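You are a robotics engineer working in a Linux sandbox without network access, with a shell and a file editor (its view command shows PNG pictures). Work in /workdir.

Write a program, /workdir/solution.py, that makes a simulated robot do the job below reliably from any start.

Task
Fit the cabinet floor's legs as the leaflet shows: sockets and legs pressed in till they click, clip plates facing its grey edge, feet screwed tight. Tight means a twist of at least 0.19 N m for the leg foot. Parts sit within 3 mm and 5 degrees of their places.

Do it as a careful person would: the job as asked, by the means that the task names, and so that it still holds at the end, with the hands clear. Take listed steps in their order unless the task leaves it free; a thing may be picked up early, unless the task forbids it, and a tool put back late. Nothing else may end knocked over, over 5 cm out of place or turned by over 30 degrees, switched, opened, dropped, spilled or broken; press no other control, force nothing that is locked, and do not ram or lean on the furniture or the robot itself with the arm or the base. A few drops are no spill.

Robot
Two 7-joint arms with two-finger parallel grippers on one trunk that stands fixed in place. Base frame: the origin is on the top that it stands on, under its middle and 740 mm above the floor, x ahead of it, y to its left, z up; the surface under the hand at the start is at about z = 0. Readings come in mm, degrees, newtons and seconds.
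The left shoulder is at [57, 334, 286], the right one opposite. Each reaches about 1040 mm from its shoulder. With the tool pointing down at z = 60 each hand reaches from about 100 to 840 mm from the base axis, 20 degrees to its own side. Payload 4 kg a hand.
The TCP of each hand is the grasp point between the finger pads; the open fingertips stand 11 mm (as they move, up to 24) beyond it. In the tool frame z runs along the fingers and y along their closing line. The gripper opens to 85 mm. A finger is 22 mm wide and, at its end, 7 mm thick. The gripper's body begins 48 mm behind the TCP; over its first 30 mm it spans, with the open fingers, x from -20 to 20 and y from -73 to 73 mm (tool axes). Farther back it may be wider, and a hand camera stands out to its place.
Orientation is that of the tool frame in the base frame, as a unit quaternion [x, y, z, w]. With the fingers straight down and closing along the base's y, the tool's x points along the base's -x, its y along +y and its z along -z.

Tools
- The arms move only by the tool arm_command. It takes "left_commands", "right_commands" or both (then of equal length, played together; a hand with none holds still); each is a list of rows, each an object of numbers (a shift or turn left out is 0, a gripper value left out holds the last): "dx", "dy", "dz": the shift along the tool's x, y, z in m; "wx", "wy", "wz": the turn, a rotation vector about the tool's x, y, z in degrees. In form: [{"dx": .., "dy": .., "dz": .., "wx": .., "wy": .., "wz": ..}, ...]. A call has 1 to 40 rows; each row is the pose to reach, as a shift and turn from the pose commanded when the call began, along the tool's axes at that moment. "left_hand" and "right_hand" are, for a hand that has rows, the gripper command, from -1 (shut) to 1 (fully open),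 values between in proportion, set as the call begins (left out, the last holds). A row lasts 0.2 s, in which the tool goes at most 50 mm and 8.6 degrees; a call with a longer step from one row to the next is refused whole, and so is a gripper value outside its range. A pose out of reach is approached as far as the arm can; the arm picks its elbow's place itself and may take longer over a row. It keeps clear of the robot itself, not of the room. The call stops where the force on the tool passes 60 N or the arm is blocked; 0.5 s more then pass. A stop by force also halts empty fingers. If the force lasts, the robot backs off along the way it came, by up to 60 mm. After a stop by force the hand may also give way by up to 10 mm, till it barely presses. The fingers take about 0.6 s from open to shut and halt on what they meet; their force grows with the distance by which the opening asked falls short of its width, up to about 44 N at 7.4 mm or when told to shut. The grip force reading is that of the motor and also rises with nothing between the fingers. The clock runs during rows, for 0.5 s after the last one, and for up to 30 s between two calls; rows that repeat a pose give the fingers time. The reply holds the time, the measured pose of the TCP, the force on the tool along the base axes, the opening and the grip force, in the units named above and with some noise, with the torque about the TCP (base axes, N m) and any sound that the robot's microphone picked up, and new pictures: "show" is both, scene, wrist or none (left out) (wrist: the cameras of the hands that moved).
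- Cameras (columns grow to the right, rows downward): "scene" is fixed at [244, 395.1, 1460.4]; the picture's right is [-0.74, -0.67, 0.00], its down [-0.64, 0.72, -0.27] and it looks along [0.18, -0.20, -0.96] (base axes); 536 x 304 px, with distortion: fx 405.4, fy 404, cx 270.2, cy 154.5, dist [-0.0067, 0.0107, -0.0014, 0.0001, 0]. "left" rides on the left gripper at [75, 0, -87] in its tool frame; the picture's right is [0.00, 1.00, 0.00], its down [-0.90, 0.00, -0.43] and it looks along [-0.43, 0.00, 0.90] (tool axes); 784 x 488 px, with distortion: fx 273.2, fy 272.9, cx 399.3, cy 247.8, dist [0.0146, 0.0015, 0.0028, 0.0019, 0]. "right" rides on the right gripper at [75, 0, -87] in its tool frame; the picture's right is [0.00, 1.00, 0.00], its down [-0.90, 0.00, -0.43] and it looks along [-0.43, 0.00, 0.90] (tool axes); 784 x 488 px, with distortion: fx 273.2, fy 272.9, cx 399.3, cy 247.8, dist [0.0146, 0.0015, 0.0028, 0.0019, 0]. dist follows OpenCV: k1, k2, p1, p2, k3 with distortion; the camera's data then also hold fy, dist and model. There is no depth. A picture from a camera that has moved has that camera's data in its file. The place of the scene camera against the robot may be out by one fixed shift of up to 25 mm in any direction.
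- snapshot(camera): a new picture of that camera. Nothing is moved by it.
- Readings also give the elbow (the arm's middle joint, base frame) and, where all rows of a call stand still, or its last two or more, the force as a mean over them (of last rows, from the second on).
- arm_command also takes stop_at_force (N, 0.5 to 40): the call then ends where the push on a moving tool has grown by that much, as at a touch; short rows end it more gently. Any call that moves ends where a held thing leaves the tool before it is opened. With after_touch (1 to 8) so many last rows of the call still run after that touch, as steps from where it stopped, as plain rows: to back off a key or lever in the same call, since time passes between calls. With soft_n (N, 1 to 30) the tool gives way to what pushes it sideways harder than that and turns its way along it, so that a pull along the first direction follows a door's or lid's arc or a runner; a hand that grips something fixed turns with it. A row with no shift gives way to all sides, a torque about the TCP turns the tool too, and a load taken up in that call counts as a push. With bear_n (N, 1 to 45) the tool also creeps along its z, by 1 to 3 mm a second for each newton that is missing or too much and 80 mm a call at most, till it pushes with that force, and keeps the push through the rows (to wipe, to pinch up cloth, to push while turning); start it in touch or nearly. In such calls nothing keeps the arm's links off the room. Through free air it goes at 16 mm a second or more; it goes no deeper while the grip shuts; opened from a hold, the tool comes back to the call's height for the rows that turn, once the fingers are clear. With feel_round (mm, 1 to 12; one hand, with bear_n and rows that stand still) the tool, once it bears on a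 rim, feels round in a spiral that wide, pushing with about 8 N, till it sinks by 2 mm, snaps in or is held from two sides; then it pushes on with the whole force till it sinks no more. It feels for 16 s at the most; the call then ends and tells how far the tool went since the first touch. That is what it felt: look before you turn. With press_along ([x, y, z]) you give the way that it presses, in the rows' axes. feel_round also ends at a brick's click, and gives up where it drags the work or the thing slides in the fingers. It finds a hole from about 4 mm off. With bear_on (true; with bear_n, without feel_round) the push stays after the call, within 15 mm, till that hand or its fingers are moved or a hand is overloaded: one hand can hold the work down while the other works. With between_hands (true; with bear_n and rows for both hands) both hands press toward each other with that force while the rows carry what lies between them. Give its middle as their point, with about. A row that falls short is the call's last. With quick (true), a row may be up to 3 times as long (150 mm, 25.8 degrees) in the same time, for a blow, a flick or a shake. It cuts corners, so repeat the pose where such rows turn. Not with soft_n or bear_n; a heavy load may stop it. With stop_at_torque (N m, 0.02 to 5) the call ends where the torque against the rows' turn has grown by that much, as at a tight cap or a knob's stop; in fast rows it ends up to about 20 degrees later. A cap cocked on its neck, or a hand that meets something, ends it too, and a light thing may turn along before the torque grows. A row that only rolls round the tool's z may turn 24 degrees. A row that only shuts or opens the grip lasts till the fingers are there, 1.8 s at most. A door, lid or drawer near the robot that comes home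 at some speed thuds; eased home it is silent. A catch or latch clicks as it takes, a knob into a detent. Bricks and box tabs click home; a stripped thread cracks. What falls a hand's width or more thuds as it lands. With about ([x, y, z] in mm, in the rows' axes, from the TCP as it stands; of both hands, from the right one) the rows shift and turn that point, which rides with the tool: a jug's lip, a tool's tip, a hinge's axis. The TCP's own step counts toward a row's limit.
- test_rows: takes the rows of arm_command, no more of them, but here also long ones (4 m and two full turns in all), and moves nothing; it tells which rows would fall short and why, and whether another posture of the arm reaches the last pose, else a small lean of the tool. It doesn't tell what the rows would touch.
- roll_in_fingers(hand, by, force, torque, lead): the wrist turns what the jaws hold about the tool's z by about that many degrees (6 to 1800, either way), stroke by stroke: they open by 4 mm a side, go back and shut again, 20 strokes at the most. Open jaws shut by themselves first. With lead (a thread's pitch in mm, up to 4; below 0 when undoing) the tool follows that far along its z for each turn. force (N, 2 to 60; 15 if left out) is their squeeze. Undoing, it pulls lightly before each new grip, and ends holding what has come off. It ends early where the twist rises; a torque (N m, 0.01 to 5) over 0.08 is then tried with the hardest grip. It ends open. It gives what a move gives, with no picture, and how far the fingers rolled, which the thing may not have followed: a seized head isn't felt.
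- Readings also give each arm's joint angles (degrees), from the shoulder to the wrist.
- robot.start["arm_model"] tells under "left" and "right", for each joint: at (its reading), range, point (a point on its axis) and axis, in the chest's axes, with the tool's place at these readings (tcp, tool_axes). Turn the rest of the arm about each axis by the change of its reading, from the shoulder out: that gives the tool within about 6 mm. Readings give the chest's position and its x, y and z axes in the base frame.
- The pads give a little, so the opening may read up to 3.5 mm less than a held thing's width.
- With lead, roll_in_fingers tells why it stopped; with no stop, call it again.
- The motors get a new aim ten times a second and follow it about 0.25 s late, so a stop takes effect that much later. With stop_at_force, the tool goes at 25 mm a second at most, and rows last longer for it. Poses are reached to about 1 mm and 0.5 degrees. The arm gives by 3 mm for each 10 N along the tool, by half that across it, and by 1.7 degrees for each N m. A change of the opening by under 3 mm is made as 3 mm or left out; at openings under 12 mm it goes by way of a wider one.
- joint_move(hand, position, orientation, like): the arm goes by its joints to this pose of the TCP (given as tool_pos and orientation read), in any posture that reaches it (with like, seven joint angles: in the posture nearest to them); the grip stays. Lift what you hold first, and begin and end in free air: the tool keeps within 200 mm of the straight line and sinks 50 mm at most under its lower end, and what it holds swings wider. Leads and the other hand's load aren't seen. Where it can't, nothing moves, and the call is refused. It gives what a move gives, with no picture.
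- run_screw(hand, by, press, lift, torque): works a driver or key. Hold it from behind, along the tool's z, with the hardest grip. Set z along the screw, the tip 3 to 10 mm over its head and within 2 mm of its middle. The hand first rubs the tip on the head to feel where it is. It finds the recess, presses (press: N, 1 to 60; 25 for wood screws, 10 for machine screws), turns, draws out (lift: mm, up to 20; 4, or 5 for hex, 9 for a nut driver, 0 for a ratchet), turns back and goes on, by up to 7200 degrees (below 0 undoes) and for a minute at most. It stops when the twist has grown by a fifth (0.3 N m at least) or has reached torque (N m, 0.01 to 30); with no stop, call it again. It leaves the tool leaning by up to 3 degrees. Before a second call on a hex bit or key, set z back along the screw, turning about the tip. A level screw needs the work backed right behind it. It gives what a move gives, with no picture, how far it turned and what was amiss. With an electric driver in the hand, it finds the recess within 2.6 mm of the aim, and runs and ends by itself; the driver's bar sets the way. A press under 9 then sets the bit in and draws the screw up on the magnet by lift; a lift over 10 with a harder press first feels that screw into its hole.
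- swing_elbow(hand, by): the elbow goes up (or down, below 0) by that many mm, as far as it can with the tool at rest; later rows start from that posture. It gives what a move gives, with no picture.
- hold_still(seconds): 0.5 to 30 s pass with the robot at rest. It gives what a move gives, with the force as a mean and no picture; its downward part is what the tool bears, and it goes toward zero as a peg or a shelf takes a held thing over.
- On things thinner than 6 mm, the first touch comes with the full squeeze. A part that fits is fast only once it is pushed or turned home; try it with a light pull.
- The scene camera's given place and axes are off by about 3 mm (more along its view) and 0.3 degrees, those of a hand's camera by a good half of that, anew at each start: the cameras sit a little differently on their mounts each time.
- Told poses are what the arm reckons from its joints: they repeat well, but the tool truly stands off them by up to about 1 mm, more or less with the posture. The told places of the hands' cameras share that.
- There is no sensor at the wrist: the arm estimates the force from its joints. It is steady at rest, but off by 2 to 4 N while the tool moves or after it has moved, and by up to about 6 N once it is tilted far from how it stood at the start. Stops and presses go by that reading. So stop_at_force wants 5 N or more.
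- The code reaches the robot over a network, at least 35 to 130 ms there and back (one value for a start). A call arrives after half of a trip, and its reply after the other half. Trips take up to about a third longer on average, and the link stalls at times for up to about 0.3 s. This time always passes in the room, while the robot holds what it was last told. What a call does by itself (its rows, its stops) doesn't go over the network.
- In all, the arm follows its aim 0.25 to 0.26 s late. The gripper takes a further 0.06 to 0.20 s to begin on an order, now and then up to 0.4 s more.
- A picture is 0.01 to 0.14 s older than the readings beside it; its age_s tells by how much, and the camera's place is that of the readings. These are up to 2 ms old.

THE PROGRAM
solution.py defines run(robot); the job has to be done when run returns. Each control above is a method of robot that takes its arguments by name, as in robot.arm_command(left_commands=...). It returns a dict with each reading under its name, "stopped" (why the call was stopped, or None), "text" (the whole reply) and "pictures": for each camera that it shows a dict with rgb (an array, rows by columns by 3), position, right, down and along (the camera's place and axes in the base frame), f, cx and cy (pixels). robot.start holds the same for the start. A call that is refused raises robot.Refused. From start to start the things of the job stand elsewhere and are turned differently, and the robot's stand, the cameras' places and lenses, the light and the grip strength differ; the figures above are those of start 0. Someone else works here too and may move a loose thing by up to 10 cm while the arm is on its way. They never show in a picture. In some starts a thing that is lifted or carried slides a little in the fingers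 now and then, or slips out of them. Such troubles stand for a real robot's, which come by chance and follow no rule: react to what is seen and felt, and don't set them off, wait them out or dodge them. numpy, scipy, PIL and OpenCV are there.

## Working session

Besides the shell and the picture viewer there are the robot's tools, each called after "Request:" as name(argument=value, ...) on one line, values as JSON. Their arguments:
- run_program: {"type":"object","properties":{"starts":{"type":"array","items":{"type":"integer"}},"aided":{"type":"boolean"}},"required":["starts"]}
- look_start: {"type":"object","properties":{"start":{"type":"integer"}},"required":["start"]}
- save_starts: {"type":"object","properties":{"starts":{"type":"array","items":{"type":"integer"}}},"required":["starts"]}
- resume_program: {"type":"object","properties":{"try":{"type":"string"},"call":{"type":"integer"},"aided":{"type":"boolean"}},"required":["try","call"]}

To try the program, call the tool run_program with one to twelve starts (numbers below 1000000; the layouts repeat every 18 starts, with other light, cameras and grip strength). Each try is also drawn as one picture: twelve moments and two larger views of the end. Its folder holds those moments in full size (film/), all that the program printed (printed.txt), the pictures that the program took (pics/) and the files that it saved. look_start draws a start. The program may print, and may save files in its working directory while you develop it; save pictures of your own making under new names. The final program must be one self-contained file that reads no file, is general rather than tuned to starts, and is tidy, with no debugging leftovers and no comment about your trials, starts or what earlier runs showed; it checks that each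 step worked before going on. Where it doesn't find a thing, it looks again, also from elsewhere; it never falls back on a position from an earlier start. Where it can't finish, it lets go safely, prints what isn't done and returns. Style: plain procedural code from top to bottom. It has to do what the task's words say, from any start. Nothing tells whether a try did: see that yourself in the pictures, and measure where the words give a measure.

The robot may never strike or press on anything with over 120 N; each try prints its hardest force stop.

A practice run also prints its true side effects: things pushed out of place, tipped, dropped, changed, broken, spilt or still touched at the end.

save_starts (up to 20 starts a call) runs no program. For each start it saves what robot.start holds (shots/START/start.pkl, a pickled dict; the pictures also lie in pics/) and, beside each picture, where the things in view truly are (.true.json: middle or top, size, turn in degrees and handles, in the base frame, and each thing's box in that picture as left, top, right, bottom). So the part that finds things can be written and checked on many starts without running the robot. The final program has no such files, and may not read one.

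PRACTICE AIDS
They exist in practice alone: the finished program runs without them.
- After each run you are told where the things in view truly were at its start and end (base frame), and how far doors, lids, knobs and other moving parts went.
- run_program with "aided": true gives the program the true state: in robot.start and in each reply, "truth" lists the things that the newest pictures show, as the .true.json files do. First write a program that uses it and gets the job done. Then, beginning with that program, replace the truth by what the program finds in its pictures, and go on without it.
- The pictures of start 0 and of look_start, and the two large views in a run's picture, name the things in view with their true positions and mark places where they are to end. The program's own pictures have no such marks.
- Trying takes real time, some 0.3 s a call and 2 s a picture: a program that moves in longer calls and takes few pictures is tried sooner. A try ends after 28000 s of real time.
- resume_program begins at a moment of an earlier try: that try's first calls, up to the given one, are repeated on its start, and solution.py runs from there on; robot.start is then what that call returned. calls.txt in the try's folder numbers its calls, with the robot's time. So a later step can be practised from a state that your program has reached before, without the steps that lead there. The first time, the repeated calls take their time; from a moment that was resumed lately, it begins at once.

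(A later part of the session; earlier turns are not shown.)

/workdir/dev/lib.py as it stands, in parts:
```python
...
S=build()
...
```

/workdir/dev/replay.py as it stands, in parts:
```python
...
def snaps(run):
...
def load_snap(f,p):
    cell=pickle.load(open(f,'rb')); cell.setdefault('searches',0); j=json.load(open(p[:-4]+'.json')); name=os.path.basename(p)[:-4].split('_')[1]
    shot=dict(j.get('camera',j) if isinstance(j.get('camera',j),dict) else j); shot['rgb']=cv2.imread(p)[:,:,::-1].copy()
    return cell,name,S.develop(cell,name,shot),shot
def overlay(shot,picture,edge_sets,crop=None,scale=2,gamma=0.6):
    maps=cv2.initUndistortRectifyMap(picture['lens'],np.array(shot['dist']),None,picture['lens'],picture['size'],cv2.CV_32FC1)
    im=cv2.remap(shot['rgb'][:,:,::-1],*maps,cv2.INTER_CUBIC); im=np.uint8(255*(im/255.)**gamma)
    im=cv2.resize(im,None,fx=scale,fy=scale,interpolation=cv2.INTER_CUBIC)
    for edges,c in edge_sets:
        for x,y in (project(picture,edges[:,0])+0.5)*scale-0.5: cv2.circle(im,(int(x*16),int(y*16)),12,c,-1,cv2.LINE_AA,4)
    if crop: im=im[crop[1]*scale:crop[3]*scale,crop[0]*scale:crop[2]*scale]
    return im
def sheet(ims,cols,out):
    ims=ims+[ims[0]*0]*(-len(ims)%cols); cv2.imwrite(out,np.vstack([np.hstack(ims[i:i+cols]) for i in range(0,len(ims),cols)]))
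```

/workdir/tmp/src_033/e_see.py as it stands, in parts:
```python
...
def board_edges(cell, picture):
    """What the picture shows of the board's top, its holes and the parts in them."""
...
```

View /workdir/runs/034_start65/film.png

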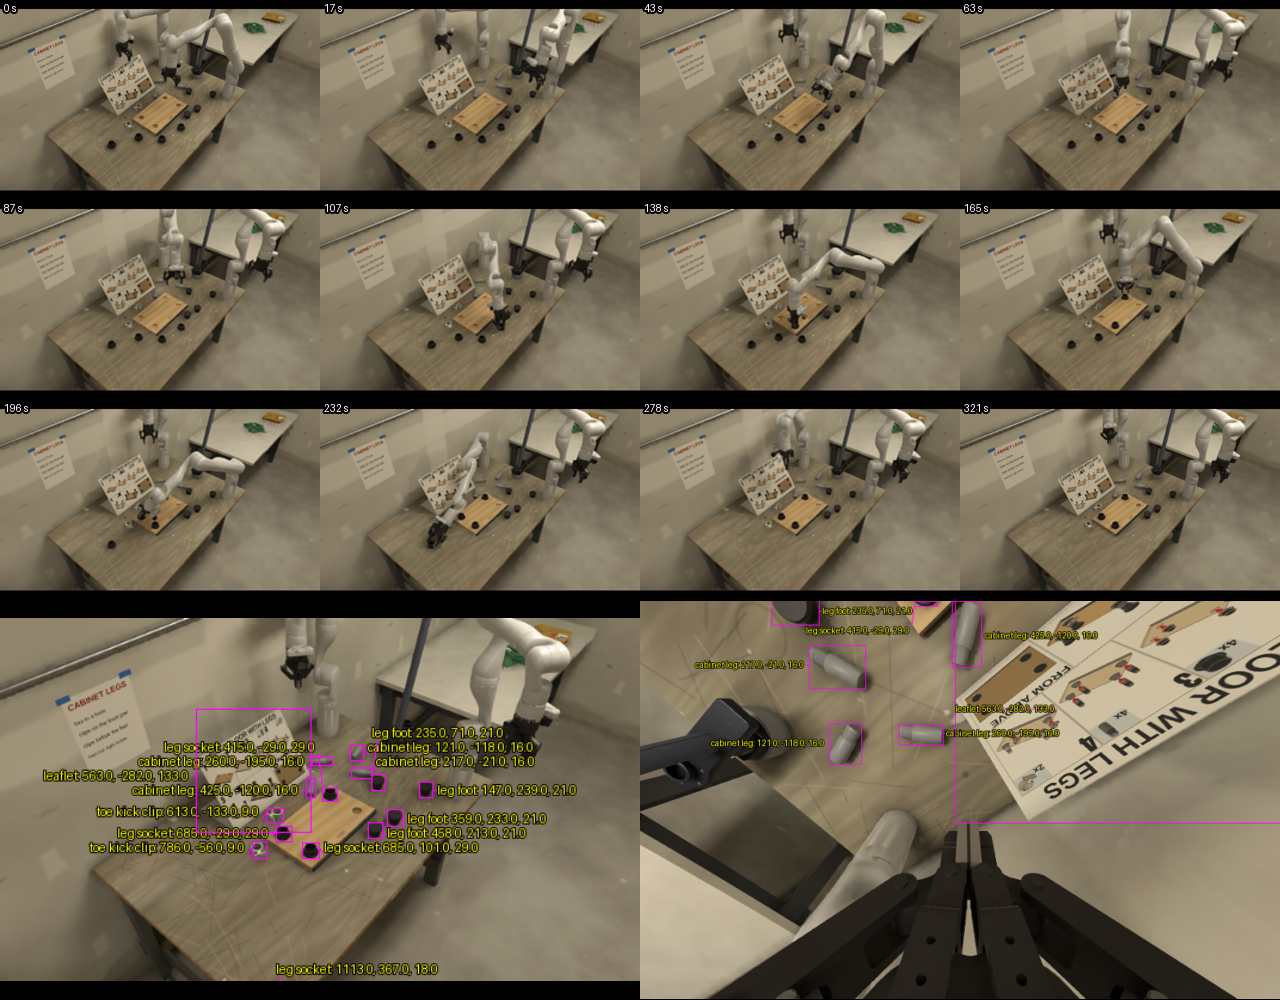

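```bash
cd /workdir && sed -n 211,252p runs/034_start65/log.txt | cut -c1-330; ls runs/034_start65/pics | tail -30
```

```text
## pick_up right socket[978.1, -19.3, 18.2] m1.52 lean 60 width 41
114 t223 joint r  -> [853.7, -114.7, 110.0] F [0.3, -0.3, 0.8] Tz 0.25 gap 30.0 q [27, 68, 2, 40, 38, 53, -112]  
115 t226 joint r  -> [925.9, -19.8, 110.8] F [2.3, 0.4, 0.8] Tz 0.14 gap 30.0 q [28, 72, 2, 47, 78, 23, -94]  
116 t227 arm_c r right_ha=0.34 n=1 to=[0, 0, 0, 0, 0, 0] -> [926.6, -19.2, 111.5] F [2.1, 0.3, -0.1] Tz 0.2 gap 57.2 q [28, 72, 2, 47, 78, 23, -93]  
117 snap right
   #   seen socket[982.3, -16.8, 18.2] m1.72
   # again socket[982.3, -16.8, 18.2] m1.72 share 0.91
118 t228 arm_c r n=1 to=[-5.2, -2.8, 16.5, 0.0, -0.0, 0.0] -> [937.8, -16.4, 99.0] F [1.2, 2.0, 0.2] Tz -0.1 gap 57.2 q [27, 75, 0, 42, 76, 24, -89]  
119 t232 arm_c r stop_at_=10 n=15 to=[-35.0, -0.0, 60.6, 0.0, 0.0, -0.0] -> [973.5, -17.7, 37.5] F [2.7, 0.2, -0.8] Tz 0.11 gap 57.2 q [25, 89, -8, 20, 69, 27, -72]  
120 snap right
   # refit pick_up socket[982.6, -16.6, 18.2] m1.72 moved [0.3, 0.1, -0.0] turned [0.0, 0.0, 0.0] share 0.81
121 t234 arm_c r right_ha=-1.0 n=1 to=[0, 0, 0, 0, 0, 0] -> [973.3, -17.1, 38.4] F [3.6, 1.2, 1.9] Tz -0.05 gap 40.8 q [25, 89, -7, 21, 69, 27, -73]  
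122 t235 arm_c r n=3 to=[65.0, 0.0, -37.5, 0.0, 0.0, -0.0] -> [972.5, -16.9, 111.7] F [1.8, 0.0, -1.2] Tz 0.27 gap 40.8 q [24, 81, -10, 25, 66, 30, -67]  
## -> pick_up OK
## put_down right socket [1]
   REFUSED joint_move right {} [22.76132352324337, 71.90721998479675, -4.970555467779962, 47.011672167390486, 93.69976408769966, -24.14415880182033, -55.1936821444828] it found no way there; nothing moved
123 t237 joint r  -> [949.2, 91.2, 145.0] F [3.7, 0.4, -0.9] Tz 0.41 gap 40.8 q [24, 76, -6, 36, 81, 2, -64]  
124 t240 joint r  -> [837.8, 176.8, 132.4] F [2.8, 0.6, 0.9] Tz 0.29 gap 40.8 q [23, 72, -5, 47, 93, -24, -55]  
125 t244 joint r  -> [475.7, 113.2, 109.2] F [0.4, 1.5, 2.6] Tz -0.13 gap 40.4 q [22, 63, 0, 69, 121, -78, -44]  
126 t245 joint r  -> [420.7, 93.5, 108.8] F [1.7, -1.0, 1.6] Tz -0.11 gap 40.4 q [23, 62, 0, 72, 126, -84, -42]  
127 snap right
   # refit check_hold socket[413.7, 100.9, 88.4] m1.72 moved [-0.4, 0.8, -0.2] turned [0.6, 0.6, -0.0] share 0.87
   # refit check_hold socket[413.7, 100.9, 88.4] m1.72 moved [-0.4, 0.9, -0.2] turned [0.7, 0.7, -0.0] share 0.87
   # refit check_hold socket[413.7, 100.9, 88.4] m1.72 moved [-0.4, 0.9, 8.7] turned [0.7, 0.8, -0.0] share 0.86
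   # refit check_hold socket[413.1, 101.6, 81.3] m1.72 moved [-1.1, 1.6, 10.6] turned [-0.1, -0.1, 0.0] share 0.70
   # refit check_hold socket[413.7, 100.9, 88.3] m1.72 moved [5.1, -4.6, 4.2] turned [0.8, 0.8, -0.0] share 0.86
   # refit check_hold socket[412.5, 102.3, 78.3] tilt10>135 m1.72 moved [9.4, -8.8, -1.4] turned [-6.8, -6.8, 0.0] share 0.55
   # held now socket[413.7, 100.9, 88.4] m1.72
   # board [549.4, 36.0] 90.05 share 0.00 False
## locate_board
128 t249 joint r  -> [695.8, 204.5, 237.2] F [1.1, 0.7, 0.5] Tz 0.07 gap 0.0 q [26, 54, 0, 67, 95, -40, -16]  ['heard: thud', 'stopped (right hand): the held thing left the tool; the commanded pose is now the measured one']
129 t252 joint r  -> [850.8, 95.9, 347.9] F [3.6, 1.8, 0.8] Tz 0.16 gap 0.0 q [25, 48, -2, 63, 66, -5, -41]  
130 t255 joint r  -> [849.8, -42.8, 361.5] F [2.8, 0.8, 0.2] Tz 0.03 gap 0.0 q [28, 43, 3, 60, 37, 27, -70] OFFPOSTURE[26.0, 43.0, 0.0, 59.0, 40.0, 28.0, -71.0] 
131 t257 joint r  -> [712.0, -72.9, 331.0] F [2.1, -0.8, -1.3] Tz 0.05 gap 0.0 q [27, 37, 2, 56, 12, 62, -98]  
132 t260 joint r  -> [502.0, -23.6, 377.6] F [1.3, 1.3, 0.8] Tz 0.04 gap 0.0 q [26, 32, -2, 52, -13, 96, -127]  
133 snap right
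   # board [550.4, 36.3] 90.14 share 0.78 True
## -> put_down FAILED
## put_down right socket [1]
134 t264 joint r  -> [408.1, 108.5, 108.4] F [2.2, 0.2, 0.0] Tz 0.0 gap 0.0 q [76, 67, 1, 58, 47, 93, -135]  
## -> put_down FAILED
135 t268 joint r  -> [270.6, 112.2, 339.5] F [1.1, -0.1, 1.2] Tz -0.04 gap 0.0 q [64, 25, -1, 69, 0, 86, -131]  
087_left.json
087_left.png
091_left.json
091_left.png
098_left.json
098_left.png
111_left.json
111_left.png
115_left.json
115_left.png
119_left.json
119_left.png
129_right.json
129_right.png
143_right.json
143_right.png
147_right.json
147_right.png
156_right.json
156_right.png
163_right.json
163_right.png
166_right.json
166_right.png
169_right.json
169_right.png
172_right.json
172_right.png
176_left.json
176_left.png
```

```bash
cd /workdir && cat dev/replay.py | head -60; ls runs/034_start65/ | head -80 | tr '\n' ' '; sed -n 225,250p runs/034_start64/log.txt | cut -c1-220
```

```text
exec(open('/workdir/dev/lib.py').read())
import re
def run_dir(run): return glob.glob('/workdir/runs/%s*'%run)[0]
def snaps(run):
    d=run_dir(run); pics=sorted([f for f in glob.glob(d+'/pics/*.png') if not os.path.basename(f).startswith('000')],key=lambda f:int(os.path.basename(f).split('_')[0]))
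    lines=open(d+'/log.txt').read().split('\n'); ctx={}; step=''
    for i,l in enumerate(lines):
        if l.startswith('## ') and not l.startswith('## ->'): step=l[3:]
        m=re.match(r'(\d+) snap',l)
        if m: ctx[int(m.group(1))]=(step,lines[i+1])
    for f,p in zip(sorted(glob.glob(d+'/snap_*.pkl')),pics):
        n=int(f[-8:-4]); yield n,f,p,ctx.get(n,('',''))
def load_snap(f,p):
    cell=pickle.load(open(f,'rb')); cell.setdefault('searches',0); j=json.load(open(p[:-4]+'.json')); name=os.path.basename(p)[:-4].split('_')[1]
    shot=dict(j.get('camera',j) if isinstance(j.get('camera',j),dict) else j); shot['rgb']=cv2.imread(p)[:,:,::-1].copy()
    return cell,name,S.develop(cell,name,shot),shot
def overlay(shot,picture,edge_sets,crop=None,scale=2,gamma=0.6):
    maps=cv2.initUndistortRectifyMap(picture['lens'],np.array(shot['dist']),None,picture['lens'],picture['size'],cv2.CV_32FC1)
    im=cv2.remap(shot['rgb'][:,:,::-1],*maps,cv2.INTER_CUBIC); im=np.uint8(255*(im/255.)**gamma)
    im=cv2.resize(im,None,fx=scale,fy=scale,interpolation=cv2.INTER_CUBIC)
    for edges,c in edge_sets:
        for x,y in (project(picture,edges[:,0])+0.5)*scale-0.5: cv2.circle(im,(int(x*16),int(y*16)),12,c,-1,cv2.LINE_AA,4)
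    if crop: im=im[crop[1]*scale:crop[3]*scale,crop[0]*scale:crop[2]*scale]
    return im
def sheet(ims,cols,out):
    ims=ims+[ims[0]*0]*(-len(ims)%cols); cv2.imwrite(out,np.vstack([np.hstack(ims[i:i+cols]) for i in range(0,len(ims),cols)]))
calls.txt film film.png log.txt pics printed.txt snap_0003.pkl snap_0005.pkl snap_0007.pkl snap_0014.pkl snap_0017.pkl snap_0020.pkl snap_0025.pkl snap_0028.pkl snap_0031.pkl snap_0036.pkl snap_0039.pkl snap_0042.pkl snap_0046.pkl snap_0054.pkl snap_0065.pkl snap_0068.pkl snap_0072.pkl snap_0078.pkl snap_0089.pkl snap_0092.pkl snap_0096.pkl snap_0104.pkl snap_0117.pkl snap_0120.pkl snap_0127.pkl snap_0133.pkl snap_0136.pkl snap_0138.pkl snap_0141.pkl snap_0144.pkl solution.py state_0031.pkl state_0044.pkl state_0050.pkl state_0062.pkl state_0070.pkl state_0076.pkl state_0086.pkl state_0094.pkl state_0100.pkl state_0113.pkl state_0122.pkl state_0133.pkl state_0134.pkl state_0144.pkl 120 t258 joint l  -> [411.5, 92.3, 108.0] F [0.6, -0.7, -2.2] Tz 0.27 gap 42.1 q [65, 55, 0, 92, -134, -82, 27]  
121 snap left
   # refit check_hold socket[416.7, 100.1, 87.8] m1.63 moved [0.5, -0.5, -0.4] turned [-0.6, 0.3, 0.0] share 0.83
   # refit check_hold socket[416.7, 100.1, 87.7] m1.63 moved [0.5, -0.5, -0.6] turned [-0.8, 0.5, 0.0] share 0.82
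   # refit check_hold socket[417.1, 100.7, 81.2] m1.63 moved [0.8, 0.1, 1.9] turned [-2.0, 1.1, 0.0] share 0.73
   # refit check_hold socket[417.2, 100.8, 80.6] m1.63 moved [0.9, 0.2, 10.3] turned [-2.0, 1.2, 0.0] share 0.69
   # refit check_hold socket[416.8, 100.2, 87.6] m1.63 moved [-3.5, -7.2, 3.8] turned [-0.8, 0.5, 0.0] share 0.83
   # refit check_hold socket[421.2, 107.8, 67.7] m1.63 moved [-2.9, -6.2, -11.6] turned [0.9, -0.5, -0.0] share 0.60
   # held now socket[416.7, 100.1, 87.8] m1.63
   # board [550.0, 35.2] 89.56 share 0.47 False
## locate_board
122 t262 joint l  -> [674.5, -226.4, 297.3] F [-3.2, 1.9, -1.0] Tz 0.0 gap 42.1 q [52, 45, 1, 73, -94, -26, -30]  
   REFUSED joint_move left {} [38.229364807829924, 35.53334007804139, 0.1451913984929893, 53.503791270754185, -52.80985984567691, 28.472973422330828, -86.63613568684184] it found no way there; nothing moved
   REFUSED joint_move left {} [45.06468240391496, 40.416670039020694, 0.3725956992464946, 63.10189563537709, -73.30492992283845, 1.2864867111654146, -58.11806784342092] it found no way there; nothing moved
123 t264 joint l  -> [685.9, -272.1, 383.6] F [-2.5, 1.8, 0.6] Tz 0.08 gap 42.1 q [48, 43, 0, 68, -86, -13, -42]  
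124 t266 joint l  -> [678.3, -295.4, 458.5] F [-2.3, 0.7, 1.6] Tz 0.1 gap 42.1 q [45, 40, 0, 63, -83, 1, -48] OFFPOSTURE[45.0, 40.0, 0.0, 63.0, -73.0, 1.0, -58.0] 
125 t269 joint l  -> [641.3, -277.8, 548.9] F [-2.2, -0.4, 2.7] Tz 0.35 gap 42.1 q [38, 36, 0, 53, -52, 28, -87]  
126 t273 joint l  -> [549.1, 88.5, 389.3] F [-1.1, -0.1, -1.7] Tz 0.01 gap 42.1 q [27, 32, 2, 49, -1, 97, -116]  
127 snap left
   # board [549.0, 34.4] 89.45 share 0.79 True
## -> put_down FAILED
## put_down left socket [1]
128 t278 joint l  -> [526.8, 97.1, 285.7] F [-1.5, -0.9, -0.1] Tz 0.01 gap 42.1 q [21, 38, 0, 57, -10, 95, -50]  
129 t282 joint l  -> [492.3, 105.0, 205.6] F [-1.1, -2.2, 0.8] Tz -0.11 gap 42.1 q [16, 45, 2, 66, -21, 93, 18]  
130 t286 joint l  -> [454.1, 108.5, 148.2] F [-0.3, -1.3, 2.5] Tz -0.04 gap 42.1 q [9, 52, 0, 74, -30, 91, 85]  
131 t290 joint l  -> [422.0, 106.9, 108.6] F [-2.5, -1.7, 3.2] Tz -0.01 gap 42.1 q [1, 59, -4, 82, -38, 88, 150] OFFPOSTURE[3.0, 59.0, 0.0, 83.0, -40.0, 89.0, 152.0] 
```

```bash
cd /workdir && cat > tmp/r17.py <<'E'
exec(open('/workdir/dev/replay.py').read())
ims=[]
for run,num in (('034_start65',127),('034_start64',121)):
    for n,f,p,c in snaps(run):
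        if n==num:
            cell,name,pic,shot=load_snap(f,p)
            e=S.board_edges(cell,pic); print(run,len(e))
            ims.append(overlay(shot,pic,[(e,(0,0,255))] if len(e) else [],scale=1))
sheet(ims,2,'/workdir/tmp/o.png')
E
python3 tmp/r17.py
```

```text
034_start65 0
034_start64 231
```

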